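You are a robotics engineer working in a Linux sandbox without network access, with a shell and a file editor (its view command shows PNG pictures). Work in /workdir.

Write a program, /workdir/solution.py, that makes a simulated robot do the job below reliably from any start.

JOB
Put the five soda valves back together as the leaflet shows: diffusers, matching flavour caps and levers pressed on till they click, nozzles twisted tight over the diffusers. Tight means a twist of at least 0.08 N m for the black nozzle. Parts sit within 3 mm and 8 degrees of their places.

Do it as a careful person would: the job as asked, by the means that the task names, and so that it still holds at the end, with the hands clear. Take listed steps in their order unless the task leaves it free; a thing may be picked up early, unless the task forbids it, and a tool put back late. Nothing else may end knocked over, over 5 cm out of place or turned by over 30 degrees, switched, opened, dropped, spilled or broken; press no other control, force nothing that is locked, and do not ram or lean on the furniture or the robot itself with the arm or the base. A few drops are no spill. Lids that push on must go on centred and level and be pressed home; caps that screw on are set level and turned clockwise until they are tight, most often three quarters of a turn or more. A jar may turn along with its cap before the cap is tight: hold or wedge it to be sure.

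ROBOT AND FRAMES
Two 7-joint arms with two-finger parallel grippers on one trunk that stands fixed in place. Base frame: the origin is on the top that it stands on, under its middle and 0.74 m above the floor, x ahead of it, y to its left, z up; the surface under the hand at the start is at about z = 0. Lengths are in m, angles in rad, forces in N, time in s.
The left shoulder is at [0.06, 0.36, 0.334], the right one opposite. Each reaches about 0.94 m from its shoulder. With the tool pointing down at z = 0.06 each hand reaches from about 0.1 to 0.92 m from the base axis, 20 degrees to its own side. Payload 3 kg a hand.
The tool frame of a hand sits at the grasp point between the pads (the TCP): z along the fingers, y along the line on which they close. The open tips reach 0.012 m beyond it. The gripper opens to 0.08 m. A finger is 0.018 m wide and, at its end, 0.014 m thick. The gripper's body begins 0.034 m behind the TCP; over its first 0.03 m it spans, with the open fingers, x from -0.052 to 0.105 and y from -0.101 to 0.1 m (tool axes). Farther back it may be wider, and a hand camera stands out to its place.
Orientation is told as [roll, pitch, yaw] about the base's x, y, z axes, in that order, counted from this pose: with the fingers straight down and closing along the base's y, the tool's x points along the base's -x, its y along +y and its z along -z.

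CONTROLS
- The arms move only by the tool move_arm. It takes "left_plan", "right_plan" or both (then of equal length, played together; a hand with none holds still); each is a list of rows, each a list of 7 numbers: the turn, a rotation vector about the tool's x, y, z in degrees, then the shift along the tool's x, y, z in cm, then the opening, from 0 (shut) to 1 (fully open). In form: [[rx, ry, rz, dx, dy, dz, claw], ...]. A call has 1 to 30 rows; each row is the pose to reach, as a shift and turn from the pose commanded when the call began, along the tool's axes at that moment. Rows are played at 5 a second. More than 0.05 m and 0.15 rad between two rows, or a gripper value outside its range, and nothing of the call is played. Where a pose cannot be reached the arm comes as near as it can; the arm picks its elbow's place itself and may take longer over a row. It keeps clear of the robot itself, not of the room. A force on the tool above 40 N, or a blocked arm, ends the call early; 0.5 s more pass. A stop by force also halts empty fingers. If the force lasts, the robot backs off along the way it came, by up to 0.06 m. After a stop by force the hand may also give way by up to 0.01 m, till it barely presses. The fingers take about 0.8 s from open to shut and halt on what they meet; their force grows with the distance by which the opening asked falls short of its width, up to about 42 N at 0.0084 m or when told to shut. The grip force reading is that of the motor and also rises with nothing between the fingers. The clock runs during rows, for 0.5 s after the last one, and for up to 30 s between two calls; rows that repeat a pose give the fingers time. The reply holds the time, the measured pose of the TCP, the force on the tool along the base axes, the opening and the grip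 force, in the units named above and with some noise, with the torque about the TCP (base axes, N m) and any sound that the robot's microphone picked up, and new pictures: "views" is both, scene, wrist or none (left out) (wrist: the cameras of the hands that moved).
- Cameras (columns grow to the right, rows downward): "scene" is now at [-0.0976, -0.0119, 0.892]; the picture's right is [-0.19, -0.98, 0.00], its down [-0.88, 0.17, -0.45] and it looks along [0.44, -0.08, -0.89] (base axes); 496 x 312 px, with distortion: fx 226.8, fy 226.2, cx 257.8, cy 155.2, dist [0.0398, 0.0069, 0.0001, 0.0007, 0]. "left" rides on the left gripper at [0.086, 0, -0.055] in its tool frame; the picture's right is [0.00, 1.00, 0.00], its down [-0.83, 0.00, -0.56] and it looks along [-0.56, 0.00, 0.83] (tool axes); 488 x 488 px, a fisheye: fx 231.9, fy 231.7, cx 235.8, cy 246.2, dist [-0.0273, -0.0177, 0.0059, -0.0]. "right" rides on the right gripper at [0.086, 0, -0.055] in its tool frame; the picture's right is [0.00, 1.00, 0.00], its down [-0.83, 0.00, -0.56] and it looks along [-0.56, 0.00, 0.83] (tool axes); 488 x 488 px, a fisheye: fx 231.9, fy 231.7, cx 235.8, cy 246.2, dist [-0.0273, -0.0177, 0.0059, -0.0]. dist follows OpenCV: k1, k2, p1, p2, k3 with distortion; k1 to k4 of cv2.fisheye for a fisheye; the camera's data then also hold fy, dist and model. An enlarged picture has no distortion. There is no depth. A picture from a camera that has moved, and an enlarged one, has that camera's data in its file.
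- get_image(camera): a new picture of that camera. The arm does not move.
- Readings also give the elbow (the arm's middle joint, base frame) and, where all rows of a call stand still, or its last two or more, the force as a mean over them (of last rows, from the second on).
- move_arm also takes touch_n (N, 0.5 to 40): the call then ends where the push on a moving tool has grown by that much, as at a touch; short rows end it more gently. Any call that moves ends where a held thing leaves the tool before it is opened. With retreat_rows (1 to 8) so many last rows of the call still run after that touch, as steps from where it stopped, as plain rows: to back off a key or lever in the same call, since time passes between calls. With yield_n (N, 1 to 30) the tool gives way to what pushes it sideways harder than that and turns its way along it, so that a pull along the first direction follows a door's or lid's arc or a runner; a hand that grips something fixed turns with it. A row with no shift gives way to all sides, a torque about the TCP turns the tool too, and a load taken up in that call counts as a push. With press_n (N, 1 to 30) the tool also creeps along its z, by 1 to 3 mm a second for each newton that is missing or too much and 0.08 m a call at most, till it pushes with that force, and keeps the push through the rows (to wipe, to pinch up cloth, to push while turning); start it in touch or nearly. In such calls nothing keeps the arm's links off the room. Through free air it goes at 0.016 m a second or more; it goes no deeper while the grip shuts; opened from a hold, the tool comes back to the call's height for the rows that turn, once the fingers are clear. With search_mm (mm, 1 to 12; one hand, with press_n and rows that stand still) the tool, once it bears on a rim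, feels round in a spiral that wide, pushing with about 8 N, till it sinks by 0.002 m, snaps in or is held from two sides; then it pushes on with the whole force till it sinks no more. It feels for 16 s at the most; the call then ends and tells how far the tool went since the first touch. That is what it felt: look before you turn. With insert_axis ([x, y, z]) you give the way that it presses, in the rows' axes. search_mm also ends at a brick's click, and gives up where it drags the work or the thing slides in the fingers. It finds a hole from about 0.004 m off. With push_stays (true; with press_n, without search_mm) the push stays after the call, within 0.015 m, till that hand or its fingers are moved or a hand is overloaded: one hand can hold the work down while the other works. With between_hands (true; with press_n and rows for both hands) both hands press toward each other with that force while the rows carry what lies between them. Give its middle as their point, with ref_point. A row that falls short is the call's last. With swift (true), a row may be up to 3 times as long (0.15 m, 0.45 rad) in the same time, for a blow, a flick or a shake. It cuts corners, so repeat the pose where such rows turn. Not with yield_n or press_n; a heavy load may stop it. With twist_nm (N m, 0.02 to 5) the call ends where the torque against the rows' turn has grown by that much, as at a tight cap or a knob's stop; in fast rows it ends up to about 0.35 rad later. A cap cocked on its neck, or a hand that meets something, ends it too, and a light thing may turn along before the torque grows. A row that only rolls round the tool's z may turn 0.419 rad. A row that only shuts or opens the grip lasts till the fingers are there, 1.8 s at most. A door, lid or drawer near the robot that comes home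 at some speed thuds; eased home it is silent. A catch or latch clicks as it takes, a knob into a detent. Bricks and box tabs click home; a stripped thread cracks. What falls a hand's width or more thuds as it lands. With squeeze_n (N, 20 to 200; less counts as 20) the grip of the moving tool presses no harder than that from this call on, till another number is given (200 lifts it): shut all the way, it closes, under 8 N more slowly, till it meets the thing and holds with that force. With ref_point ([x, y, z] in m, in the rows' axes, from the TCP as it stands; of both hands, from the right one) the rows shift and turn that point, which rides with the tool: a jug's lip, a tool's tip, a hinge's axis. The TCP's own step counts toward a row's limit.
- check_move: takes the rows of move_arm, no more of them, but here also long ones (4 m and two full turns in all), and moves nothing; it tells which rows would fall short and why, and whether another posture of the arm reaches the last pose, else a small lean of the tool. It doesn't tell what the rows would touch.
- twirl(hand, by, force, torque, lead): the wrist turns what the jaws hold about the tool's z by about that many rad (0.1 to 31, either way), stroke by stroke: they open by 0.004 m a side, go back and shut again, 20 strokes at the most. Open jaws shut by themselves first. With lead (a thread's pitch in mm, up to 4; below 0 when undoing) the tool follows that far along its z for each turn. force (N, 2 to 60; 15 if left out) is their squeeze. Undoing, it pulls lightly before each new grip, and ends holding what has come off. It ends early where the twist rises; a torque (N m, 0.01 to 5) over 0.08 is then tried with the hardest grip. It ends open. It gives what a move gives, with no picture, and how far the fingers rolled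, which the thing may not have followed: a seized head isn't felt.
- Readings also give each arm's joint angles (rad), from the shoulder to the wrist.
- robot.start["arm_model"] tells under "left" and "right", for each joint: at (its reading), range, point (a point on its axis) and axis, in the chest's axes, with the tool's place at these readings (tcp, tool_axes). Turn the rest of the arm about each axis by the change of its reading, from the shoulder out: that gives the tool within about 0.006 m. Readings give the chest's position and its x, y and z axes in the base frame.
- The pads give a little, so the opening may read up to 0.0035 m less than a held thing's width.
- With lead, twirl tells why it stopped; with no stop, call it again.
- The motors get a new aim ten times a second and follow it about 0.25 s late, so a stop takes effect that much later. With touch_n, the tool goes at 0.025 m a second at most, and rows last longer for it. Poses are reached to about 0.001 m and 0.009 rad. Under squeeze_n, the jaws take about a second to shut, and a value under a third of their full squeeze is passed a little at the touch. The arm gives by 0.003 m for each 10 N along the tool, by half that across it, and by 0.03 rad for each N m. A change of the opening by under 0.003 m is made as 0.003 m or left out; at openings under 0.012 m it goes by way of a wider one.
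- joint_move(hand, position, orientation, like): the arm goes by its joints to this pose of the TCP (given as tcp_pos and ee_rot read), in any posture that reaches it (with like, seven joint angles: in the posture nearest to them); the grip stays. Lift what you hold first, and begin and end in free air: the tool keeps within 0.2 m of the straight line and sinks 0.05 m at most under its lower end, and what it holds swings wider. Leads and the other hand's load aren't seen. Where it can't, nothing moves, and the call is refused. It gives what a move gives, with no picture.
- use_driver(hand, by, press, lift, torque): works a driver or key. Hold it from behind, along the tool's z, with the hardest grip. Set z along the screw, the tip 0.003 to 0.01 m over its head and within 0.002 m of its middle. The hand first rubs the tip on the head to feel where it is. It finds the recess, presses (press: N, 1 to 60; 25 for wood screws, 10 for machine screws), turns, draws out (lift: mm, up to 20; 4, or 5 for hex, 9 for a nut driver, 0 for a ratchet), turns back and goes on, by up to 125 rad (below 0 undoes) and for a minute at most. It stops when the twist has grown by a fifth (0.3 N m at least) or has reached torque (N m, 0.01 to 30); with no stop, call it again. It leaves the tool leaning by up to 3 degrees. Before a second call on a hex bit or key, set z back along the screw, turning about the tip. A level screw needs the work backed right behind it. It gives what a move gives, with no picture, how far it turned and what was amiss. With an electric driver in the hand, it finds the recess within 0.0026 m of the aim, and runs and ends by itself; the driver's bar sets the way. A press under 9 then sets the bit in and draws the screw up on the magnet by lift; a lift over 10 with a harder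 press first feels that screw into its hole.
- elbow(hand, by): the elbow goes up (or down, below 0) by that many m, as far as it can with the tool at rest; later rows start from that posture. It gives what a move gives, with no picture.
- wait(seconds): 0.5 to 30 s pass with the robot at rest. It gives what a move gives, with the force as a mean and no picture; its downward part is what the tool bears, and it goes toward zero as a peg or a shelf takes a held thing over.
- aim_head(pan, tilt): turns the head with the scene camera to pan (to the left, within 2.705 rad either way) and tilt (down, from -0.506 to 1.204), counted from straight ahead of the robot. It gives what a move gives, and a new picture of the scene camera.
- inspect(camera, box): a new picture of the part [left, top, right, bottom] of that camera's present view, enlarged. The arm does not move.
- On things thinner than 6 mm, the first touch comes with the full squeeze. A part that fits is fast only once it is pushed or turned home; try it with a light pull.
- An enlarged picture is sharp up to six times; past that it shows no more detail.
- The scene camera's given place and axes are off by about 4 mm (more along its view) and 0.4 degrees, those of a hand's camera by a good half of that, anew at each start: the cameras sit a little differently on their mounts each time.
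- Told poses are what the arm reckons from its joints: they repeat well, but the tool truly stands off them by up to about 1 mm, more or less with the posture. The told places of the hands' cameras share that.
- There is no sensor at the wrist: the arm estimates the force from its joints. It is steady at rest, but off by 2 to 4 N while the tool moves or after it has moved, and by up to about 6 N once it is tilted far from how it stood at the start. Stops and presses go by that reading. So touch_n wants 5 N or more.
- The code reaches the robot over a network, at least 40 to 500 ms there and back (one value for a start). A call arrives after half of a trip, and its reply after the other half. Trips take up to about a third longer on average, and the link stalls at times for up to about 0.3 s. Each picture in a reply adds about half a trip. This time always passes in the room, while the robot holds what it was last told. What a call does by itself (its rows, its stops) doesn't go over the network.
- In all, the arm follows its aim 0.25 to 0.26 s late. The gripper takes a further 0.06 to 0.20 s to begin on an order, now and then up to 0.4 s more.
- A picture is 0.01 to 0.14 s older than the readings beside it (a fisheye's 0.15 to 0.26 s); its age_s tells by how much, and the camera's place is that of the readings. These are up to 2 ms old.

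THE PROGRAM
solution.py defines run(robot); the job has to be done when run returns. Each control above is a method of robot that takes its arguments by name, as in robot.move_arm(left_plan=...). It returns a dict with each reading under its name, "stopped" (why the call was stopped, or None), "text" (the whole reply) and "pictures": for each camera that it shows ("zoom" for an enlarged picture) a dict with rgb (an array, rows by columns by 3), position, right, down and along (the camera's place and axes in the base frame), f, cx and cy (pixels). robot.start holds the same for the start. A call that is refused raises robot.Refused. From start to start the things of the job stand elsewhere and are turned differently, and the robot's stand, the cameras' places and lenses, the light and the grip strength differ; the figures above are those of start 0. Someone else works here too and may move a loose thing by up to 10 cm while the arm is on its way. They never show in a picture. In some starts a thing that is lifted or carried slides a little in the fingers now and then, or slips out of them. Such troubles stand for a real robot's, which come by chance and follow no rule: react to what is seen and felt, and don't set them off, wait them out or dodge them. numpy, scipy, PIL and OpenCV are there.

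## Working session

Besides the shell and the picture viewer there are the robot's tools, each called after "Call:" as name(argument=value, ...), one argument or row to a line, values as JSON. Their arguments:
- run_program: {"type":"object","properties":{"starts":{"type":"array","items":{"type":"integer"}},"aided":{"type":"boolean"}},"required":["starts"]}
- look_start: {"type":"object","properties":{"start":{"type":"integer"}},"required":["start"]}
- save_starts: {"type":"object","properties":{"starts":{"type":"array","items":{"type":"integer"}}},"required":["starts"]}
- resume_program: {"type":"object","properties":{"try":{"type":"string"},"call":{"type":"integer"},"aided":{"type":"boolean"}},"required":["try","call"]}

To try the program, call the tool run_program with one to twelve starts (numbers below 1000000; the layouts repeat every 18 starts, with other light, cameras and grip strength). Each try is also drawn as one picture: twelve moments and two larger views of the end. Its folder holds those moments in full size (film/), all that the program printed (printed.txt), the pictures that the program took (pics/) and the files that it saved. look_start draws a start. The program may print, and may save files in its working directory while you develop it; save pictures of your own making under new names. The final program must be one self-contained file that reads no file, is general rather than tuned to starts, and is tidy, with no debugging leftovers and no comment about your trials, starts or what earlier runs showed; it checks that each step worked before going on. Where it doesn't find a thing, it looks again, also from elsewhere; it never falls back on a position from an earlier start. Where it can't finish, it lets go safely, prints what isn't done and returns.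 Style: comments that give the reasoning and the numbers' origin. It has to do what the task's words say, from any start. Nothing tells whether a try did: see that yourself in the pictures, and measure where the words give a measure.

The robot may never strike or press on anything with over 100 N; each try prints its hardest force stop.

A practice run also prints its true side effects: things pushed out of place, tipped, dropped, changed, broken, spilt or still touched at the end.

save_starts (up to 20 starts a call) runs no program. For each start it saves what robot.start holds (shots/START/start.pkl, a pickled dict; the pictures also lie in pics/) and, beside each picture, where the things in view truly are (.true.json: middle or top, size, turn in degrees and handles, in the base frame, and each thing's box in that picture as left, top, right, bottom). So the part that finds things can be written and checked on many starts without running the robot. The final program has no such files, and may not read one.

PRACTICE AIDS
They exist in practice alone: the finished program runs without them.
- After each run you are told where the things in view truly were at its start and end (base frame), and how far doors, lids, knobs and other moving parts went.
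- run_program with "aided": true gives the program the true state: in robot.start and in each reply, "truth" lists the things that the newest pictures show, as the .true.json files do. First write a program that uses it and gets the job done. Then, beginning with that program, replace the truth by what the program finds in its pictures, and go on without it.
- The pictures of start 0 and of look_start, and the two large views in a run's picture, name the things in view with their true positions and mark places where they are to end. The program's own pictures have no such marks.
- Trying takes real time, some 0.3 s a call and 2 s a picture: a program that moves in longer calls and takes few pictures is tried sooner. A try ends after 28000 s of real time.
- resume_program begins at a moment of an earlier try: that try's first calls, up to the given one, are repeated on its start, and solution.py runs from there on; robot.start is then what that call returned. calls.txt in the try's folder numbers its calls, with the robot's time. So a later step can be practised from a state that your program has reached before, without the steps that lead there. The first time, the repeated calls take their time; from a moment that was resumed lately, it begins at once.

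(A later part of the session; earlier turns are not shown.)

```bash
cd /workdir; cat src/c_arm.py
```

```text
# ----------------------------------------------------------------------------------- the arms

FULL_GAP = 0.08
ROW_SHIFT, ROW_TURN = 0.04, 0.135       # a little under what one row may hold
# From the arm model. The elbow stands beside the axes of upper arm and forearm, and the wrist
# behind the TCP and beside the tool's axis.
UPPER_ARM, FOREARM, ELBOW_ASIDE, WRIST_BACK, WRIST_ASIDE = 0.316, 0.384, 0.0825, 0.207, 0.088
JOINT_LEVERS = (0.8, 0.8, 0.55, 0.55, 0.25, 0.25, 0.11)     # how far the hand may be from each axis
OPEN_LANE = 0.35        # the x that is equally far from the shoulders and the leaflet
BALL_RADIUS = 0.065     # a row of such balls covers the housings of wrist and forearm
# The robot keeps a wrist this far from the other arm's shoulder. Between the two figures, the
# elbow has to give way, which it does along rows but not in a move by the joints.
NEAREST_TO_SHOULDER, CLEAR_OF_SHOULDER = 0.172, 0.22


def tool_axes(yaw, pitch=0.0):
    """Fingers down. A pitch above 0 tilts them toward the camera's side and lifts the camera."""
    return about_z(yaw) @ np.diag([-1.0, 1.0, -1.0]) @ about_y(pitch)


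def raised(frame, height):
    return level(z=height) @ frame


def backed(tool, length):
    return tool @ level(z=-length)


def turn_of(axes):
    return Rotation.from_matrix(axes).as_rotvec()


def corner(a, b, opposite):
    """The angle between two sides of a triangle."""
    return np.arccos((a ** 2 + b ** 2 - opposite ** 2) / (2 * a * b))


def rows_needed(start, end):
    step = start.inverse() @ end
    return max(np.linalg.norm(step.origin) / ROW_SHIFT, np.linalg.norm(turn_of(step.axes)) / ROW_TURN)


def shares(count):
    return np.linspace(0, 1, int(count) + 2)[1:]


class Arm:
    def __init__(self, robot, name):
        self.robot, self.name = robot, name
        self.side = 1 if name == 'left' else -1
        model = robot.start['arm_model'][name]
        self.shoulder = np.add(robot.start['chest position'], model['point'][0])
        self.other_shoulder = self.shoulder * [1, -1, 1]
        self.senses = np.resize([-self.side, 1], 7)     # the two arms count their turns mirrored
        # Some of each range is kept in hand, and the elbow is never stretched straight.
        low, high = np.transpose(model['range'])
        self.ranges = (low + [0.3, 0.1, 0.1, 0.8, 0.2, 0.2, 0.12],
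                       high - [0.3, 0.1, 0.1, 0.015, 0.2, 0.1, 0.12])
        # From here its camera sees its half of the table, and the other arm passes underneath.
        self.rest = Frame(self.shoulder + [0.25, 0, 0.286], tool_axes(0, np.radians(22)))
        self.reading = robot.start
        self.opening = FULL_GAP
        self.trim = np.zeros(6)
        self.clicks = 0
        self.first_tool = self.tool
        self.load = None        # the part in the fingers, in the tool's frame
        self.source = None      # and where it was taken from
        self.barred = []        # poses that it has failed to get to

    @property
    def tool(self):
        turn = Rotation.from_euler('xyz', self.reading[f'{self.name}_ee_rot']).as_matrix()
        return Frame(np.array(self.reading[f'{self.name}_tcp_pos']), turn @ tool_axes(0))

    @property
    def angles(self):
        return np.array(self.reading[f'{self.name}_joint angles'])

    @property
    def gap(self):
        return self.reading[f'{self.name}_finger_gap']

    @property
    def held(self):
        return self.load.within(self.tool)

    @property
    def resting(self):
        return np.linalg.norm(self.tool.origin - self.rest.origin) < 0.01

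    # Where it can go

    def links(self, angles):
        """The frames of elbow, wrist and tool for these joint angles."""
        bearing, lean, swivel, bend, twist, nod, roll = angles * self.senses
        elbow = (level(*self.shoulder, bearing) @ tilted(lean)
                 @ level(0, 0, UPPER_ARM, swivel) @ level(ELBOW_ASIDE) @ tilted(bend))
        wrist = elbow @ level(-ELBOW_ASIDE, 0, FOREARM, twist) @ tilted(nod)
        return elbow, wrist, wrist @ level(-WRIST_ASIDE, 0, WRIST_BACK, roll)

    def balls(self, angles):
        elbow, wrist, tool = self.links(angles)
        return np.vstack([tool.outward(np.outer([-0.16, -0.21, -0.26], UP)),
                          np.linspace(wrist.origin, elbow.origin, 8)])

    def off_other_shoulder(self, angles):
        return np.hypot(*(self.balls(angles) - self.other_shoulder)[:, :2].T).min()

    def gate(self, angles):
        """For a posture hard by the other shoulder, a pose farther out and higher up; else None."""
        tool, lack = self.links(angles)[2], CLEAR_OF_SHOULDER - self.off_other_shoulder(angles)
        out = np.r_[unit((tool.origin - self.other_shoulder)[:2]), 1]
        return level(*(lack + 0.025) * out) @ tool if lack > 0 else None

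    def posture(self, tool):
        """The joint angles that reach a pose with the elbow straight up, or None."""
        upper, fore = np.hypot([UPPER_ARM, FOREARM], ELBOW_ASIDE)
        upper_kink, fore_kink = np.arctan2(ELBOW_ASIDE, [UPPER_ARM, FOREARM])
        across, z = unit(np.cross(UP, tool.origin - self.shoulder)), tool.axes[:, 2]
        if in_plane := abs(z @ across) < 0.015:     # it leans sideways by no more than a pose's error
            z = z - (z @ across) * across
        flange = tool.origin - WRIST_BACK * z - self.shoulder
        wrist = flange - WRIST_ASIDE * unit(np.cross(z, across))
        for _ in range(12):
            length = np.linalg.norm(wrist)
            if not 0.1 < length < upper + fore:
                return None
            lean = np.arccos(wrist[2] / length) - corner(upper, length, fore) - upper_kink
            bend = np.pi - corner(upper, fore, length) + upper_kink + fore_kink
            axes = about_z(heading(wrist)) @ about_y(lean + bend)
            # The wrist stands on the side from which the forearm comes, and that depends on it.
            before, wrist = wrist, flange - WRIST_ASIDE * unit(axes[:, 2] - (axes[:, 2] @ z) * z)
            if in_plane or np.linalg.norm(wrist - before) < 0.0003:
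                break
        else:
            return None
        twist = 0.0 if in_plane else heading(z @ axes)
        hand = (axes @ about_z(twist)).T @ tool.axes
        nod, roll = np.arctan2(hand[0, 2], hand[2, 2]), np.arctan2(hand[1, 0], hand[1, 1])
        low, high = self.ranges
        angles = self.senses * [heading(before), lean, 0, bend, twist, nod, roll]
        angles = low + (angles - low) % (2 * np.pi)
        # A nearly straight wrist would have to whirl round to keep up a sideways lean.
        return angles if (angles < high).all() and (in_plane or nod > 0.2) else None

    def was_barred_from(self, tool):
        return any(rows_needed(tool, other) < 0.5 for other in self.barred)

    def posture_above(self, tool, height, drift):
        """Over a pose, and by the drift toward the open lane between the trunk and the leaflet;
        at the ends of the arm's reach, a little farther out or in."""
        x, _, z = tool.origin
        tool = level(np.clip(OPEN_LANE - x, -drift, drift), 0, max(height - z, 0)) @ tool
        out = unit((tool.origin - self.shoulder)[:2])
        postures = (self.posture(level(*shift * out) @ tool) for shift in (0, 0.02, -0.02, 0.05, -0.05, -0.1))
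        return next((angles for angles in postures if angles is not None), None)

    def ways(self, goal):
        """Lists of postures that lead up, across and down to a pose, the lowest way first. The
        hand turns on the way across or, where there is no room for that, before or after it."""
        end = self.posture(goal)
        for drift, height in itertools.product((0.0, 0.1), (0.13, 0.17, 0.24, 0.33, 0.42, 0.0)):
            up, down = (self.posture_above(tool, height, drift) for tool in (self.tool, goal))
            if all(angles is not None for angles in (up, down, end)):
                for turn in (up, np.r_[up[:6], down[6]], np.r_[down[:6], up[6]]):
                    yield height, [self.angles, up, turn, down, end]

    def rows(self, way):
        steps = [self.tool.inverse() @ pose for pose in way]
        return {f'{self.name}_plan': [
            np.r_[np.degrees(turn_of(step.axes)), 100 * step.origin, self.opening / FULL_GAP].tolist()
            for step in steps]}

    def accepts(self, way):
        """The robot's own verdict, which also knows its body and the other arm."""
        return 'fall short' not in self.robot.check_move(**self.rows(way))['text']

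    # Moving

    def call(self, control, **arguments):
        try:
            self.reading = control(**arguments)
        except self.robot.Refused as refusal:
            raise Barred(f'the {self.name} arm refused: {refusal}') from refusal
        self.clicks += any(sound in str(self.reading.get('heard')) for sound in ('snap', 'click'))
        if self.load and self.gap < 0.002:
            lost, self.load = self.load, None
            raise Setback(f'the {lost.name} slipped out of the fingers')
        return self.reading

    def swing(self, postures, goal):
        """Go by the joints. Along rows the elbow would wander outward as the hand turns."""
        stops = []
        for start, end in itertools.pairwise(postures):
            change = np.abs(end - start)
            if change.max() > 0.04:
                # In legs of 0.8 rad the tool stays as near the straight line as the control demands.
                stops += [start + share * (end - start) for share in shares(change[:6].max() / 0.8)]
        stops = [postures[0], *stops[:-1], postures[-1]]
        for start, end in itertools.pairwise(stops):
            tool = goal if end is stops[-1] else self.links(end)[2]
            orientation = Rotation.from_matrix(tool.axes @ tool_axes(0)).as_euler('xyz')
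            self.call(self.robot.joint_move, hand=self.name, position=tool.origin.tolist(),
                      orientation=orientation.tolist(), like=end.tolist())
            if self.reading['stopped']:
                raise Setback(self.reading['stopped'])
        # The arm follows 0.25 s late, and a picture is as much older than its readings.
        self.call(self.robot.wait, seconds=0.5)

    def play(self, way, **options):
        return self.call(self.robot.move_arm, **self.rows(way), **options)

    def follow(self, way, slack=0.005, **options):
        """A row at rest ends a way, so that the reading tells where the next one begins."""
        reply = self.play(way + way[-1:], **options)
        if reply['stopped'] or np.linalg.norm(self.tool.origin - way[-1].origin) > slack:
            raise Setback(reply['stopped'] or f'the {self.name} arm fell short')

    def move(self, goal, **options):
        """Go straight to a pose."""
        start = self.tool
        step = start.inverse() @ goal
        self.follow([start @ Frame(s * step.origin, Rotation.from_rotvec(s * turn_of(step.axes)).as_matrix())
                     for s in shares(rows_needed(start, goal))], **options)

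    def settle(self, goal, **options):
        """One move ends up to about 1 mm off; moving by what is left gets nearer."""
        for _ in range(3):
            self.move(goal, **options)
            if np.hypot(*(self.tool.origin - goal.origin)[:2]) < 0.0005:
                break

    def set_fingers(self, opening):
        self.opening = opening
        self.play([self.tool])

    def press(self, force, rows=4, **options):
        """Push straight down, however the hand is tilted."""
        down = (-self.tool.axes[2]).tolist()
        return self.play(rows * [self.tool], press_n=force, insert_axis=down, **options)

    # Looking

    def picture(self, data):
        # The pads give, so the fingers stand a little wider than the reading says.
        hand = [solid.within(self.tool) for solid in hand_solids(self.gap + 0.001)]
        return Picture(data, self.trim, hand[:HAND_IN_VIEW])

    def look(self):
        return self.picture(self.robot.get_image(camera=self.name)['pictures'][self.name])

    def enlarge(self, points):
        """The camera rides on the hand, so its very first view serves to aim an enlarged one."""
        wide = Picture(self.robot.start['pictures'][self.name])
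        points = self.first_tool.outward(self.tool.inward(points))
        return self.picture(enlarged(self.robot, self.name, wide, points))

    def close_up(self, part, around):
        return self.enlarge(np.vstack([solid.box_corners(around) for solid in part.solids()]))
```

```bash
cd /workdir; cat src/d_plan.py
```

```text
# ----------------------------------------------------------------------------------- planning

LIFT = 0.03             # frees a part from its pin or socket; the rack's, at 0.02, are the deepest
TIP_CLEARANCE = 0.003
SPARE = 0.01            # by which the open fingers stand wider than a part
NEARBY = 0.03           # obstacles farther off than this are not measured


@dataclass(frozen=True, order=True)
class Hold:
    """A way to hold a part. Leaning and high holds get at parts that stand hard by other things."""
    cost: float
    pitch: float        # degrees
    rise: float = 0.0   # how much higher than usual the fingers grip
    short: float = 0.0  # how far short of the part's axis
    aside: float = 0.0  # and how far beside it, so that one finger draws the part in


HOLDS = sorted(Hold(abs(pitch - 1) / 16 + rise / 0.003, pitch, rise)
               for pitch in range(-16, 49, 8) for rise in (0, 0.003, 0.007))
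# These are less sure, which does for moving a part to a better place.
SLIGHT_HOLDS = [Hold(6, -24), Hold(6, -32), Hold(6, 56, short=0.004), Hold(8, 56, short=0.008),
                Hold(9, 60, short=0.006),
                *(Hold(8, pitch, 0.0095) for pitch in range(-16, 41, 8)),
                *(Hold(9, pitch, 0.007, short, aside) for pitch in (-18, -10, 0, 16, 32, 48)
                  for short in (-0.003, 0.003) for aside in (0, -0.018, 0.018))]
UPENDING_HOLDS = [Hold(0, 48), Hold(0.5, 40)]      # about half a quarter turn; the rest at the socket


class Scene:
    """What stands where."""

    def __init__(self, table, block, rack, leaflet):
        self.table, self.block, self.rack, self.leaflet = table, block, rack, leaflet
        self.flavours = list(FLAVOURS)      # of the valves, put in order once the rings are read
        self.loose = []
        self.doubted = []       # loose parts that a close look did not bear out
        self.fitted = {}        # by kind and valve
        self.sockets = []       # the frames of the levers that were taken from the rack
        self.squeeze = 0.0      # by which the margins are cut when nothing else is left

    def seat(self, kind, valve):
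        return self.block @ seat_of(kind, valve)

    def open_valves(self, kind):
        return [valve for valve in range(5) if (kind, valve) not in self.fitted]

    def valves_for(self, part):
        return [valve for valve in self.open_valves(part.kind)
                if part.kind is not CAP or self.flavours[valve] == part.colour]

    def sought(self):
        """The kinds and colours that may lie about. No lever does while a nozzle, as black, is off."""
        return ([(NOZZLE if self.open_valves(NOZZLE) else LEVER, 'black')]
                + [(DIFFUSER, 'white') for _ in self.open_valves(DIFFUSER)[:1]]
                + [(CAP, self.flavours[valve]) for valve in self.open_valves(CAP)])

    def wanted(self, kind):
        """The surest of the loose parts, and no more of them than there are seats for."""
        parts = []
        for part in self.loose:
            if (part.kind is kind and sum(p.name == part.name for p in parts) < len(self.valves_for(part))
                    and not part.twin_among(self.doubted)):
                parts.append(part)
        return parts

    def lacks_parts(self):
        return any(len(self.wanted(kind)) < len(self.open_valves(kind)) for kind in ORDER)

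    def things(self, without=None):
        placed = ((self.block, block_solids()), (self.rack, rack_solids()),
                  (self.leaflet, leaflet_solids()), (level(), robot_solids()))
        things = [solid.within(frame) for frame, solids in placed for solid in solids]
        for parts, margin in ((self.fitted.values(), 0.002), (self.loose, 0.004)):
            things += [solid for part in parts if part is not without for solid in part.solids(margin)]
        return [replace(solid, margin=solid.margin - self.squeeze) for solid in things]

    def obstacles(self, without=None):
        """The things, the table, and walls: what stands beyond the table's rim is not known."""
        (_, right), (back, left) = self.table
        wide, low = (-2, 2), (-2, 0.35)
        # High up there is at least the room that the resting arms take.
        return self.things(without) + [
            box(wide, wide, (-1, 0), 0.001), box((back, 2), wide, wide, 0.01),
            box(wide, (left, 2), low, 0.01), box(wide, (max(left, 0.5), 2), wide, 0.01),
            box(wide, (-2, right), low, 0.01), box(wide, (-2, min(right, -0.5)), wide, 0.01)]

    def after(self, kind):
        """The scene as it will be when all parts up to this kind are on the block."""
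        later, done = copy.copy(self), ORDER[:ORDER.index(kind) + 1]
        later.fitted = {seat: Part(seat[0], '', self.seat(*seat)) for seat in itertools.product(done, range(5))}
        later.loose = [part for part in self.loose if part.kind is LEVER]
        return later


@cache
def hand_skin(gap):
    """Points all over the hand, closer together on its smaller solids."""
    return np.vstack([solid.skin(np.clip(0.5 * solid.half.min(), 0.005, 0.012))
                      for solid in hand_solids(gap)])


def clearances(arm, angles, gap, obstacles, load=None):
    """The obstacles near a posture, each with the room that is left outside its margin."""
    carried = [solid.corners() for solid in load.solids()] if load else []
    skin = arm.links(angles)[2].outward(np.vstack([hand_skin(round(gap, 3)), *carried]))
    balls = arm.balls(angles)
    points, radii = np.vstack([skin, balls]), np.repeat([0, BALL_RADIUS], [len(skin), len(balls)])
    reach = radii[:, None] + NEARBY
    low, high, bottoms = (points - reach).min(0), (points + reach).max(0), (points - reach)[:, 2]
    for solid in obstacles:
        if (solid.bounds[0] < high).all() and (solid.bounds[1] > low).all():
            near = bottoms < solid.bounds[1][2]
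            yield solid, (solid.distance(points[near]) - radii[near]).min() - solid.margin


def crowding(arm, tool, gap, obstacles):
    """How near a pose comes to the obstacles: 0 in the open, infinite if it cannot be taken."""
    angles = arm.posture(tool)
    if angles is None or (apart := arm.off_other_shoulder(angles)) < NEAREST_TO_SHOULDER:
        return np.inf
    total = 300 * max(CLEAR_OF_SHOULDER - apart, 0)
    for _, room in clearances(arm, angles, gap, obstacles):
        if room < 0:
            return np.inf
        total += np.exp(-room / 0.005)
    return total


def is_clear(arm, postures, obstacles, spare):
    """Whether a way keeps this much room, or at least the room that there is at its ends."""
    def rooms(angles):
        return dict(clearances(arm, angles, max(arm.gap, arm.opening), obstacles, arm.load))

    first, last = rooms(postures[0]), rooms(postures[-1])
    for start, end in itertools.pairwise(postures):
        share, sweep = 0.0, np.abs(end - start) @ JOINT_LEVERS + 1e-9
        while share < 1:
            angles = start + share * (end - start)
            here = rooms(angles)
            if arm.off_other_shoulder(angles) < CLEAR_OF_SHOULDER - 0.005 or any(
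                    room < min(spare, first.get(solid, 1), last.get(solid, 1)) - 0.001
                    for solid, room in here.items()):
                return False
            # No step is long enough to leap over anything.
            share += max(min([NEARBY, *here.values()]), 0.006) / sweep
    return True


def hover(tool):
    """Where the hand comes from and leaves to. From there its camera has the part in full view."""
    return backed(raised(tool, LIFT), 0.035)


def turned(tool, centre, count):
    """A pose swung round an upright axis in equal steps."""
    return [level(*centre, yaw) @ level(*-centre) @ tool
            for yaw in np.linspace(0, 2 * np.pi, count, endpoint=False)]


def ranked(arm, tools, width, obstacles, opening=None):
    """The poses in which the arm can grip or let go of a thing this wide, the best first, and
    the cost of the best. If it may, the camera stays on the robot's side, where the rings are."""
    opening = opening or width + SPARE

    def cost(tool):
        total = np.inf if opening > FULL_GAP or arm.was_barred_from(tool) else 0.1 * tool.axes[0, 0]
        for pose, gap in ((tool, opening), (tool, width), (raised(tool, LIFT), opening), (hover(tool), opening)):
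            if total < np.inf:
                total += crowding(arm, pose, gap, obstacles) / 2
        return total

    costs = np.array([cost(tool) for tool in tools])
    return [tools[k] for k in costs.argsort() if costs[k] < np.inf], costs.min()


def grips(part, hold):
    """Lists of poses to grip a part in. Those of one list all hold it in the same way."""
    along = part.kind.grip + hold.rise
    point = part.frame.outward(UP * (part.kind.height - along if part.tilt == UPSIDE_DOWN else along))
    yaw = heading(part.axis if part.tilt == LYING else part.frame.axes[:, 0])
    tool = Frame(point + about_z(yaw) @ [hold.short, hold.aside, 0], tool_axes(yaw, np.radians(hold.pitch)))
    # A leaning hand dips with a corner.
    lowest = tool.outward(hand_skin(0))[:, 2].min()
    tool = raised(tool, max(part.bottom + TIP_CLEARANCE - lowest, 0))
    if part.tilt == LYING or part.kind is LEVER:
        # End to end, the pads take hold above the axis, lest one of them slip into the bore.
        return [[raised(tool, k % 2 * 0.6 * part.kind.bore)] for k, tool in enumerate(turned(tool, point, 4))]
    return [turned(tool, point, 36)]


def centred(part, tool):
    """A part in the tool's frame, once the pads have drawn it to their middle. One that stands on
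    a round end may be said to face any way, so its y is laid along the tool's."""
    load = part.within(level(y=-tool.inward(part.middle)[1]) @ tool.inverse())
    spin = 0.0 if part.kind is LEVER or part.tilt == LYING else heading(load.frame.axes[1]) - np.pi / 2
    return replace(load, frame=load.frame @ level(yaw=spin))


def opening_for(part, tool):
    return centred(part, tool).width + 2 * abs(tool.inward(part.middle)[1]) + SPARE


def can_grip(scene, arms, part):
    obstacles = scene.obstacles(without=part)
    return any(ranked(arm, tools, part.width, obstacles)[0]
               for hold in HOLDS for tools in grips(part, hold) for arm in arms)


def placings(load, target):
    """The poses that put a held part there. A lever stays the way round that it was in the rack;
    of one that has fallen, and so is held by its edges, the two faces cannot be told apart."""
    either_way = load.width > LEVER.radius and target.axes[2, 2] > 0.5
    return turned(target @ load.frame.inverse(), target.origin, 1 + either_way if load.kind is LEVER else 24)


def landing(load, spot):
    """How a held part is set down on the table: as nearly upright as the hand can lean. The last
    10 or 20 degrees of a quarter turn may be left to the part's own weight."""
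    tilts = (UPRIGHT, 10, 20, LYING, LYING + 10, UPSIDE_DOWN)
    frames = [load.resting(spot, side * tilt).frame for tilt in tilts for side in (1, -1)]
    return max(frames, key=lambda frame: (frame @ load.frame.inverse()).outward(hand_skin(0))[:, 2].min() > 0.0015)


@dataclass
class Transfer:
    cost: float
    arm: Arm
    part: Part
    grips: list
    target: Frame
    valve: int | None = None


def transfers(scene, arms, part, hold, valves=(), spots=(), frames=()):
    """All ways to bring a part in one hold to a valve, a spot on the table or a given frame."""
    obstacles = scene.obstacles(without=part)
    for arm, tools in itertools.product(arms, grips(part, hold)):
        load = centred(part, tools[0])
        tools, grip_cost = ranked(arm, tools, load.width, obstacles, opening_for(part, tools[0]))
        if not tools:
            continue
        if part.kind is LEVER:
            grip_cost += 100 * load.width   # its flat faces give a surer hold than its edges
        targets = {scene.seat(part.kind, valve): valve for valve in valves}
        for target in [*targets, *frames, *(landing(load, spot) for spot in spots)]:
            places, cost = ranked(arm, placings(load, target), load.width, obstacles)
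            # Each quarter turn that is left to do takes another transfer.
            cost += 10 * np.arccos(np.clip(target.axes[2, 2], -1, 1))
            if places:
                yield Transfer(hold.cost + grip_cost + cost, arm, part, tools, target, targets.get(target))


def best_transfer(scene, arms, part, holds, **destinations):
    best = None
    for hold in holds:
        if best and best.cost < hold.cost + 1.5:     # table and seat alone make up about 1.5
            break
        best = min(filter(None, [best, *transfers(scene, arms, part, hold, **destinations)]),
                   key=lambda transfer: transfer.cost, default=None)
    return best


def free_spots(scene, arms, part):
    """The two roomiest places on the table that are in easy reach of all these arms."""
    (_, right), (back, left) = scene.table
    points = np.array(list(itertools.product(np.arange(0.1, back, 0.02), np.arange(right, left, 0.02), [0.01])))
    room = np.min([solid.distance(points) for solid in scene.obstacles(without=part)
                   if solid.bounds[1][2] > 0], axis=0)
    # An upright hand gets to the table from 0.32 to 0.78 off its shoulder.
    strain = np.max([np.abs(np.hypot(*(points - arm.shoulder)[:, :2].T) - 0.55) for arm in arms], axis=0)
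    worth = np.where((strain < 0.23) & (room > 0.05), np.minimum(room, 0.15) - 0.1 * strain, 0)
    spots = []
    while worth.any() and len(spots) < 2:
        spots.append(level(*points[worth.argmax(), :2]))
        worth[np.linalg.norm(points - spots[-1].origin, axis=1) < 0.1] = 0
    return spots


def back_to_the_rack(scene, arms, lever):
    """A fallen lever needs a socket to stand in. It takes a leaning hand to turn it upright; if
    there is no room for that where it lies, it is first laid down where there is."""
    def into_socket(part):
        return best_transfer(scene, arms, part, UPENDING_HOLDS, frames=empty)

    empty = [socket for socket in scene.sockets if not replace(lever, frame=socket).twin_among(scene.loose)]
    laid = (lever.resting(spot @ level(yaw=yaw), LYING)
            for spot in free_spots(scene, arms, lever) for yaw in ALL_ROUND[::4])
    return into_socket(lever) or best_transfer(
        scene, arms, lever, HOLDS, frames=[part.frame for part in laid if into_socket(part)])


def relocation(scene, arms, part):
    """A transfer to a place from which the part can go on to its seat."""
    if part.kind is LEVER:
        return back_to_the_rack(scene, arms, part)
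    upright, obstacles = part.resting(level()), scene.obstacles(without=part)
    load = centred(upright, grips(upright, HOLDS[0])[0][0])
    places = [tool for valve in scene.valves_for(part) for tool in placings(load, scene.seat(part.kind, valve))]
    able = [arm for arm in arms if ranked(arm, places, load.width, obstacles)[0]]
    spots = [spot for arm in arms for spot in free_spots(scene, [arm] if arm in able else arms, part)]
    return best_transfer(scene, arms, part, HOLDS + SLIGHT_HOLDS, spots=spots)


def straight_to_a_seat(scene, arms, parts):
    """A transfer of the part that is easiest to get at."""
    for hold in HOLDS:
        found = [t for part in parts for t in transfers(scene, arms, part, hold, scene.valves_for(part))]
        if found:
            # The valve that the fewest parts can get to is served before they are used up.
            first = min(found, key=lambda t: (len({o.part for o in found if o.valve == t.valve}), t.cost))
            return best_transfer(scene, arms, first.part, HOLDS, valves=[first.valve])
    return None


def plan(scene, arms, kind):
    """The next transfer on the way to getting all parts of a kind on, or None."""
    def options():
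        # Fallen parts are set up, and those that would be out of reach when their turn comes
        # are moved while there is room.
        movable = [part for other in ORDER for part in scene.wanted(other) if not part.in_rack]
        yield from (relocation(scene, arms, part) for part in movable
                    if part.tilt != UPRIGHT or not can_grip(scene.after(part.kind), arms, part))
        parts = scene.wanted(kind)
        yield straight_to_a_seat(scene, arms, [part for part in parts if part.tilt == UPRIGHT])
        # What is left has to change hands, or is hemmed in by a neighbour.
        apart = {other: min((np.linalg.norm(other.middle - part.middle) for part in parts), default=1)
                 for other in movable}
        yield from (relocation(scene, arms, other) for other in sorted(apart, key=apart.get) if apart[other] < 0.12)

    return next(filter(None, options()), None)
```

```bash
cd /workdir; cat src/e_job.py
```

```text
# ------------------------------------------------------------------------------------ the job

MOST_TRIES = 12         # of one step
MOST_STEPS = 30         # for the five parts of a kind; a fallen one takes up to six more
LIGHT_PUSH = 6          # just clear of the 2 to 4 N by which the force reading is off
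BUMP = 12               # a push that ends a move near things; the reading may be off by up to 6 N
FIRM_PUSH = 28          # push fits take up to 24 N, and the reading may be 4 N high
SEARCHES = (4, 6, 9)    # mm; how widely the hand feels for a seat, try by try
TIGHT = 0.22            # N m; well over the 0.08 asked for, as the twist is only estimated
PLAIN = 0.7             # the share of its edges that an upright part shows at the least
SURE = 0.5              # the share of a part's edges that has to show for it to be there
LIKELY = 0.36           # or, if it was heard or felt there; an empty seat yields up to a third


@dataclass
class Fitting:
    """A part that has been brought to its seat, but is not yet seen to be home."""
    arm: Arm
    seat: tuple         # kind and valve
    fast: bool = False  # it has clicked, or the twist has risen


class Job:
    def __init__(self, robot):
        self.robot = robot
        self.arms = [Arm(robot, 'left'), Arm(robot, 'right')]
        self.scene = None
        self.blocks = {}        # the block's frame as each arm reckons it
        self.fitting = None
        self.tours = 0
        self.unknown = []       # parts that have turned up at a new place, and may have fallen

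    def run(self):
        self.get_to_know_the_place()
        for kind in ORDER:
            for _ in range(MOST_STEPS):
                if not self.scene.open_valves(kind) and not self.fitting:
                    break
                self.persist(self.next_step, kind)
            else:
                raise Setback(f'no headway with the {kind.name}s')
        self.persist(self.rest, *self.arms)

    def persist(self, step, *arguments):
        """After a setback the hands are taken out of the way, and the step begins with a new look."""
        for tries in range(1, MOST_TRIES + 1):
            try:
                if tries > 1:
                    self.withdraw()
                    self.survey()
                step(*arguments)
                return
            except Setback as setback:
                if tries == MOST_TRIES:
                    raise
                print(f'Looking again: {setback}')

    def give_up(self):
        """Leave the hands empty and clear, and tell what is left to do."""
        if not self.scene:
            print('Not done: any of the valves.')
            return
        with suppress(Setback):
            self.withdraw()
        for arm in self.arms:
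            with suppress(Setback):
                if arm.load:
                    self.lower_and_let_go(arm)
        for kind in ORDER:
            for valve in self.scene.open_valves(kind):
                print(f'Not done: the {kind.name} of the {self.scene.flavours[valve]} valve.')
        if self.fitting:
            self.report_doubt()

    def report_doubt(self):
        kind, valve = self.fitting.seat
        print(f'Not sure: the {kind.name} of the {self.scene.flavours[valve]} valve may not be fast.')

    # Getting about

    def travel(self, arm, goal):
        if way_out := arm.gate(arm.angles):
            arm.move(way_out, touch_n=BUMP)
        if abs(arm.angles[2]) > 0.6:
            arm.call(self.robot.elbow, hand=arm.name, by=0.3)
        way_in = arm.gate(arm.posture(goal)) if arm.posture(goal) is not None else None
        obstacles = self.scene.obstacles() + [cylinder(*arm.other_shoulder[:2], 0.14, (0.24, 0.44))]
        refused = set()
        for height, way in ((height, way) for spare in (0.02, 0.006) for height, way in arm.ways(way_in or goal)
                            if height not in refused and is_clear(arm, way, obstacles, spare)):
            with suppress(Barred):
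                arm.swing(way, way_in or goal)
                break
            refused.add(height)
        else:
            raise Barred(f'the {arm.name} arm finds no clear way')
        if way_in:
            arm.move(goal, touch_n=BUMP)

    def approach(self, arm, tools):
        """Hover over the first of the poses that the arm can really get to; gives that pose."""
        for tool in tools[:10]:
            arm.barred.append(tool)     # unless all goes well
            with suppress(Barred):
                self.travel(arm, hover(tool))
                if arm.accepts([raised(tool, LIFT), tool]):
                    return arm.barred.pop()
        raise Barred(f'the {arm.name} arm does not get there')

    def rest(self, *arms):
        for arm in arms:
            if not arm.resting:
                self.travel(arm, arm.rest)

    def make_room_for(self, arm):
        self.rest(*(other for other in self.arms if other is not arm))

    def withdraw(self):
        for arm in self.arms:
            if not arm.resting:
                with suppress(Setback):
                    self.back_off(arm)
                if arm.load:
                    self.put_away(arm)
                self.rest(arm)

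    # Looking

    def overview(self):
        """Enlarged pictures from the resting hands: each of its own side and of the middle."""
        pictures = []
        for arm in self.arms:
            if arm.opening < FULL_GAP:
                arm.set_fingers(FULL_GAP)
            for ys in ((0.05, 0.75), (-0.3, 0.3)):
                corners = list(itertools.product((0.02, 0.75), arm.side * np.array(ys), [0]))
                pictures.append(arm.enlarge(corners))
        return pictures

    def tour(self):
        """More pictures, from lower down and from other places each time."""
        self.tours += 1
        pictures, shift = [], about_z(2.0 * self.tours) @ [0.05, 0, 0]
        for arm in self.arms:
            for x, y in ((0.33, 0.45), (0.55, 0.4), (0.33, 0.1)):
                spot = shift + [x, arm.side * y, 0]
                with suppress(Barred):
                    self.travel(arm, Frame(spot + 0.38 * UP, arm.rest.axes))
                    pictures.append(arm.enlarge(spot + box(*2 * [(-0.28, 0.28)], (0, 0)).box_corners()))
            self.rest(arm)
        return pictures

    def head_view(self):
        wide = Picture(self.robot.aim_head(pan=0, tilt=1.05)['pictures']['scene'])
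        return [Picture(enlarged(self.robot, 'scene', wide, list(itertools.product((0.05, 0.8), ys, [0]))))
                for ys in ((-0.1, 0.75), (-0.75, 0.1))]

    def get_to_know_the_place(self):
        for arm in self.arms:
            # Nothing is mapped yet, so the hands first rise well over the leaflet's 0.28.
            arm.move(raised(arm.tool, 0.42 - arm.tool.origin[2]))
        pictures = []
        for ahead, inward in ((0, 0), (0.12, 0), (0.06, 0.12)):
            for arm in self.arms:
                lookout = level(ahead, -arm.side * inward) @ arm.rest
                arm.swing([arm.angles, arm.posture(lookout)], lookout)
            pictures += self.overview()
            try:
                self.scene = Scene(*find_furniture(pictures, self.head_view()))
                break
            except Setback as setback:
                print(f'Looking again: {setback}')
        else:
            raise Setback('the work place is not as expected')
        self.map_parts(pictures)
        for arm in self.arms:
            self.persist(self.calibrate, arm)
        self.scene.flavours = ring_flavours(self.overview(), self.scene.block)
        self.persist(self.survey)

    def calibrate(self, arm):
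        scene, pictures = self.scene, []
        for yaw, height in ((-70, 0.07), (0, 0.13), (0, 0.05), (80, 0.07), (155, 0.1)):
            axes = tool_axes(-arm.side * np.radians(yaw))
            with suppress(Barred):
                self.approach(arm, [scene.block @ Frame(np.array([x, y, height]), axes)
                                    for y in sorted(VALVE_YS, key=abs) for x in (CAP.row, 0)])
                pictures.append(arm.look())
        if len(pictures) < 3:
            raise Setback(f'the {arm.name} arm does not get over the block')
        arm.trim, block, support = calibrate(pictures, scene.block, scene.things())
        self.blocks[arm] = block
        if support < SURE:
            raise Setback(f'the {arm.name} camera does not show the rings well enough')
        scene.block = level(*block.origin[:2], 0, heading(block.axes[:, 0]))
        self.rest(arm)

    def survey(self):
        """Map the loose parts; if one is missing or seems out of reach, look from elsewhere too."""
        scene, pictures = self.scene, self.overview()
        known = [part for part in scene.loose if part not in self.unknown]
        self.map_parts(pictures)
        if scene.squeeze or scene.lacks_parts():
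            scene.doubted.clear()
            self.map_parts(pictures + self.tour())
        # From high up all parts seem to stand, so what a close look has shown of them is kept.
        twins = {part: part.twin_among(known) for part in scene.loose}
        scene.loose = [twin if twin and twin.tilt != UPRIGHT else part for part, twin in twins.items()]
        self.unknown = [part for part, twin in twins.items() if not twin and not part.in_rack]

    def map_parts(self, pictures):
        scene = self.scene
        low, high = scene.table
        cells = grid(*zip(low + 0.02, high - 0.02))
        scene.rack = locate(pictures, cells, RACK_PATTERN)[0]
        scene.loose = find_levers(pictures, scene.rack)
        scene.loose += find_parts(pictures, cells, scene.sought(), scene.things())
        if scene.lacks_parts():
            scene.loose += find_strays(pictures, scene.block, scene.sought(), scene.things())

    def look_over(self, part):
        """Examine a part from the lowest place above it that a hand gets to."""
        for rise, pitch in itertools.product((0.02, 0.06, 0.1), np.radians([0, 24, 48])):
            point = part.middle + rise * UP
            tools = turned(Frame(point, tool_axes(0, pitch)), point, 12)
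            options = {arm: ranked(arm, tools, FULL_GAP, self.scene.obstacles(), FULL_GAP) for arm in self.arms}
            arm = min(self.arms, key=lambda arm: options[arm][1])
            if options[arm][0]:
                self.make_room_for(arm)
                self.approach(arm, options[arm][0])
                self.examine(arm, part)
                break
        self.unknown.remove(part)

    def examine(self, arm, part):
        """Put the map right by a close look at a loose part; gives the part as it really rests."""
        scene, screens = self.scene, self.scene.things(without=part)
        # The picture has room for the part to lie any way round its middle.
        picture = arm.close_up(part, 0.065 if part.kind is LEVER and not part.in_rack else 0.015)
        seen, support = fit_resting(picture, part, screens)
        if part in self.unknown or (support < PLAIN and not part.in_rack):
            seen, support = fit_fallen(picture, part, screens)
        if support < SURE:
            scene.doubted.append(part)
            raise Barred(f'the {part.name} is not where it was')
        scene.loose[scene.loose.index(part)] = seen
        return seen

    # Handling

    def next_step(self, kind):
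        scene = self.scene
        if self.fitting:
            self.reach_for_fitting()
            self.secure()
            return
        for part in [part for other in ORDER for part in scene.wanted(other) if part in self.unknown]:
            self.look_over(part)
        transfer = plan(scene, self.arms, kind)
        if not transfer:
            for arm in self.arms:
                arm.barred.clear()
            scene.squeeze = min(scene.squeeze + 0.001, 0.003)
            raise Barred(f'no {kind.name} is in view and in reach')
        arm = transfer.arm
        self.make_room_for(arm)
        if not self.pick(arm, transfer.part, transfer.grips):
            return
        scene.squeeze = 0.0
        if transfer.valve is None:
            self.set_down(arm, transfer.target)
        else:
            self.fit(arm, transfer.valve)
            self.secure()

    def pick(self, arm, part, tools):
        """Tells whether the part is in the hand; if not, it rests otherwise than was planned for."""
        opening = opening_for(part, tools[0])
        arm.set_fingers(opening)
        grip = self.approach(arm, tools)
        seen = self.examine(arm, part)
        if np.linalg.norm(seen.axis - part.axis) > 0.1 or np.linalg.norm(seen.middle - part.middle) > 0.007:
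            return False
        turn = heading(seen.axis) - heading(part.axis) if part.tilt == LYING else 0.0
        grip = level(*seen.middle, turn) @ level(*-part.middle) @ grip
        if not arm.accepts([raised(grip, LIFT), grip]):
            return False
        arm.move(raised(grip, LIFT))
        arm.move(grip, touch_n=BUMP)
        if seen.kind is LEVER and not seen.in_rack:
            arm.press(LIGHT_PUSH)       # it lies so flat that the tips have to be right down
        arm.set_fingers(0.0)
        # The pads centre the part and turn it square to them; along them it stays where it is.
        load = centred(seen, Frame(arm.tool.origin, grip.axes))
        # The pads give, so the opening reads up to 0.0035 under the width.
        if not -0.0045 < arm.gap - load.width < 0.002:
            arm.set_fingers(opening)
            raise Setback(f'the fingers missed the {part.name}')
        arm.load, arm.source = load, seen.frame
        self.scene.loose.remove(seen)
        if seen.in_rack:
            self.scene.sockets.append(seen.frame)
        self.leave(arm)
        return True

    def leave(self, arm):
        # After a push the arm's aim lies some mm deeper than the hand, and the rows count from it.
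        way = [raised(arm.tool, LIFT * share) for share in (0.2, 0.55, 1)] + [hover(arm.tool)]
        arm.follow(way, slack=0.015)

    def back_off(self, arm):
        """Leave with the held part, unless it holds fast where it is."""
        if arm.load and arm.play([raised(arm.tool, 0.012)], touch_n=BUMP)['stopped']:
            self.let_go(arm)
        self.leave(arm)

    def carry(self, arm, target):
        tools, _ = ranked(arm, placings(arm.load, target), arm.load.width, self.scene.obstacles())
        return self.approach(arm, tools)

    def measure_seat(self, arm, kind, valve):
        screens = self.scene.things() + (arm.held.solids() if arm.load else [])
        return fit_block(arm.look(), self.blocks[arm], screens) @ seat_of(kind, valve)

    def aim(self, arm, target):
        """See how the part lies in the fingers by now; gives the pose that puts it on the target."""
        part, _ = fit_held(arm.close_up(arm.held, 0.008), arm.held, arm.tool)
        arm.load = part.within(arm.tool.inverse())
        # A round part may face any way, so the hand turns by the least that sets its axis right.
        axes = Rotation.from_rotvec(np.cross(part.axis, target.axes[:, 2])).as_matrix() @ part.frame.axes
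        if part.kind is LEVER:
            axes = target.axes @ about_z(0 if axes[:, 0] @ target.axes[:, 0] > 0 else np.pi)
        return Frame(target.origin, axes) @ arm.load.frame.inverse()

    def let_go(self, arm):
        load, arm.load = arm.load, None
        arm.set_fingers(load.width + SPARE)

    def lower_and_let_go(self, arm):
        for _ in shares(arm.held.bottom / 0.04):
            arm.press(LIGHT_PUSH, rows=16)      # at 0.016 a second, that creeps down by 0.05
        self.let_go(arm)
        self.leave(arm)

    def set_down(self, arm, target):
        target = self.carry(arm, target) @ arm.load.frame
        part = replace(arm.load, frame=target)
        home = self.aim(arm, target)
        if not part.in_rack:
            arm.move(raised(home, LIFT), touch_n=BUMP)
            part = part.resting(level(*part.middle[:2], part.bottom, heading(part.axis)), part.tilt)
        elif all(self.feel_in(arm, home, SOCKET_DEPTH, search) < 0.008 for search in SEARCHES):
            raise Setback(f'the {part.name} does not go back into the rack')
        self.lower_and_let_go(arm)
        self.scene.loose.insert(0, part)

    def put_away(self, arm):
        """Rid the hand of a part that does not go on, so that it can be gripped anew."""
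        load, obstacles = arm.load, self.scene.obstacles()
        targets = [landing(load, spot) for spot in free_spots(self.scene, [arm], load) if load.kind is not LEVER]
        self.set_down(arm, next((target for target in targets
                                 if ranked(arm, placings(load, target), load.width, obstacles)[0]), arm.source))

    def fit(self, arm, valve):
        scene, load, kind = self.scene, arm.load, arm.load.kind
        self.carry(arm, scene.seat(kind, valve))
        for search in SEARCHES:
            seat = self.measure_seat(arm, kind, valve)
            home = self.aim(arm, seat)
            if kind is not LEVER and seat.inward(home.origin)[2] > kind.grip + 0.009:
                raise Setback(f'the {load.name} has slid to the very tips of the fingers')
            # From here on the part may be on its seat, whatever else happens.
            scene.fitted[kind, valve] = replace(load, frame=seat)
            self.fitting = Fitting(arm, (kind, valve))
            if self.put_on(arm, home, search):
                self.fitting.fast = kind is not NOZZLE
                self.let_go(arm)
                self.leave(arm)
            else:
                self.back_off(arm)
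            if not arm.load:
                return
        raise Setback(f'the {load.name} does not go on')

    def feel_in(self, arm, home, depth, search):
        """Lower the held part onto its pin or into its slot, which it meets this far above home,
        and feel round if it rests on the rim. Tells how far in it has gone."""
        def sunk():
            return depth - (arm.tool.origin - home.origin)[2]

        arm.move(raised(home, LIFT + 0.003), slack=0.01, touch_n=BUMP)
        arm.settle(raised(home, depth + 0.005), touch_n=BUMP)
        arm.press(LIGHT_PUSH, rows=10)
        if sunk() < 0.002:
            arm.press(10, search_mm=search)
        return sunk()

    def put_on(self, arm, home, search):
        """Tells whether the held part has clicked home or, a nozzle, stands on its thread."""
        kind, clicks = arm.load.kind, arm.clicks
        sunk = self.feel_in(arm, home, kind.mouth - kind.seat, search)
        if kind is NOZZLE:
            return sunk > -0.004
        if arm.held.bottom > kind.seat + 0.004:
            arm.press(LIGHT_PUSH + 2, rows=8)
        return (arm.held.bottom < kind.mouth - 0.001 or arm.clicks > clicks) and self.press_home(arm, clicks)

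    def secure(self):
        """Look at the part on its seat, and twist or push it till it is fast and right down."""
        scene, fitting = self.scene, self.fitting
        for _ in range(4):
            arm, part = fitting.arm, scene.fitted[fitting.seat]
            seen, support = fit_seated(arm.close_up(part, 0.01), part, scene.things(without=part))
            if support < (LIKELY if fitting.fast else SURE):
                del scene.fitted[fitting.seat]
                self.fitting = None
                raise Setback(f'the {part.name} is not on its seat')
            if fitting.fast and seen.bottom - part.bottom < 0.003:
                break
            fitting.fast |= self.tighten() if part.kind is NOZZLE else self.push_home(arm, seen, part)
            self.leave(fitting.arm)
        else:
            self.report_doubt()
        self.fitting = None

    def reach_for_fitting(self):
        """Hover upright over the part that is being fitted; gives the pose to grip it in. The
        other hand takes over where the one that brought the part only gets there leaning."""
        scene, fitting = self.scene, self.fitting
        part = scene.fitted[fitting.seat]
        point, width = part.frame.outward(UP * (part.kind.grip + 0.004)), 2 * part.kind.radius
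        tools = {arm: ranked(arm, turned(Frame(point, tool_axes(0)), point, 12), width, scene.obstacles(part))[0]
                 for arm in self.arms}
        arm = fitting.arm = max(self.arms, key=lambda arm: (bool(tools[arm]), arm is fitting.arm))
        self.make_room_for(arm)
        arm.set_fingers(width + SPARE)
        grip = self.approach(arm, tools[arm])
        seat = self.measure_seat(arm, *fitting.seat)
        scene.fitted[fitting.seat] = replace(part, frame=seat)
        return level(*seat.origin - part.frame.origin) @ grip

    def tighten(self):
        grip, arm = self.reach_for_fitting(), self.fitting.arm
        arm.settle(grip, touch_n=BUMP)
        reply = arm.call(self.robot.twirl, hand=arm.name, by=9, force=30, torque=TIGHT, lead=4)
        arm.set_fingers(2 * NOZZLE.radius + SPARE)
        return 'torque asked for' in (reply['stopped'] or '')

    def push_home(self, arm, seen, part):
        """Push on its top with the tips of the shut fingers."""
        clicks, point = arm.clicks, seen.frame.outward(UP * (seen.kind.height + 0.014))
        arm.set_fingers(0.0)
        tools, _ = ranked(arm, turned(Frame(point, tool_axes(0)), point, 4), 0.0, self.scene.obstacles(part))
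        arm.move(self.approach(arm, tools), touch_n=BUMP)
        arm.press(LIGHT_PUSH)
        return self.press_home(arm, clicks)

    def press_home(self, arm, clicks):
        for force in (16, 22, FIRM_PUSH):
            arm.press(force)
            if arm.clicks > clicks:
                break
        # The arm gives under a push, so its aim lies deeper than the hand; this takes that back.
        arm.press(LIGHT_PUSH)
        return arm.clicks > clicks


def run(robot):
    job = Job(robot)
    try:
        job.run()
    except Setback as setback:
        print(f'Giving up: {setback}')
        job.give_up()
```

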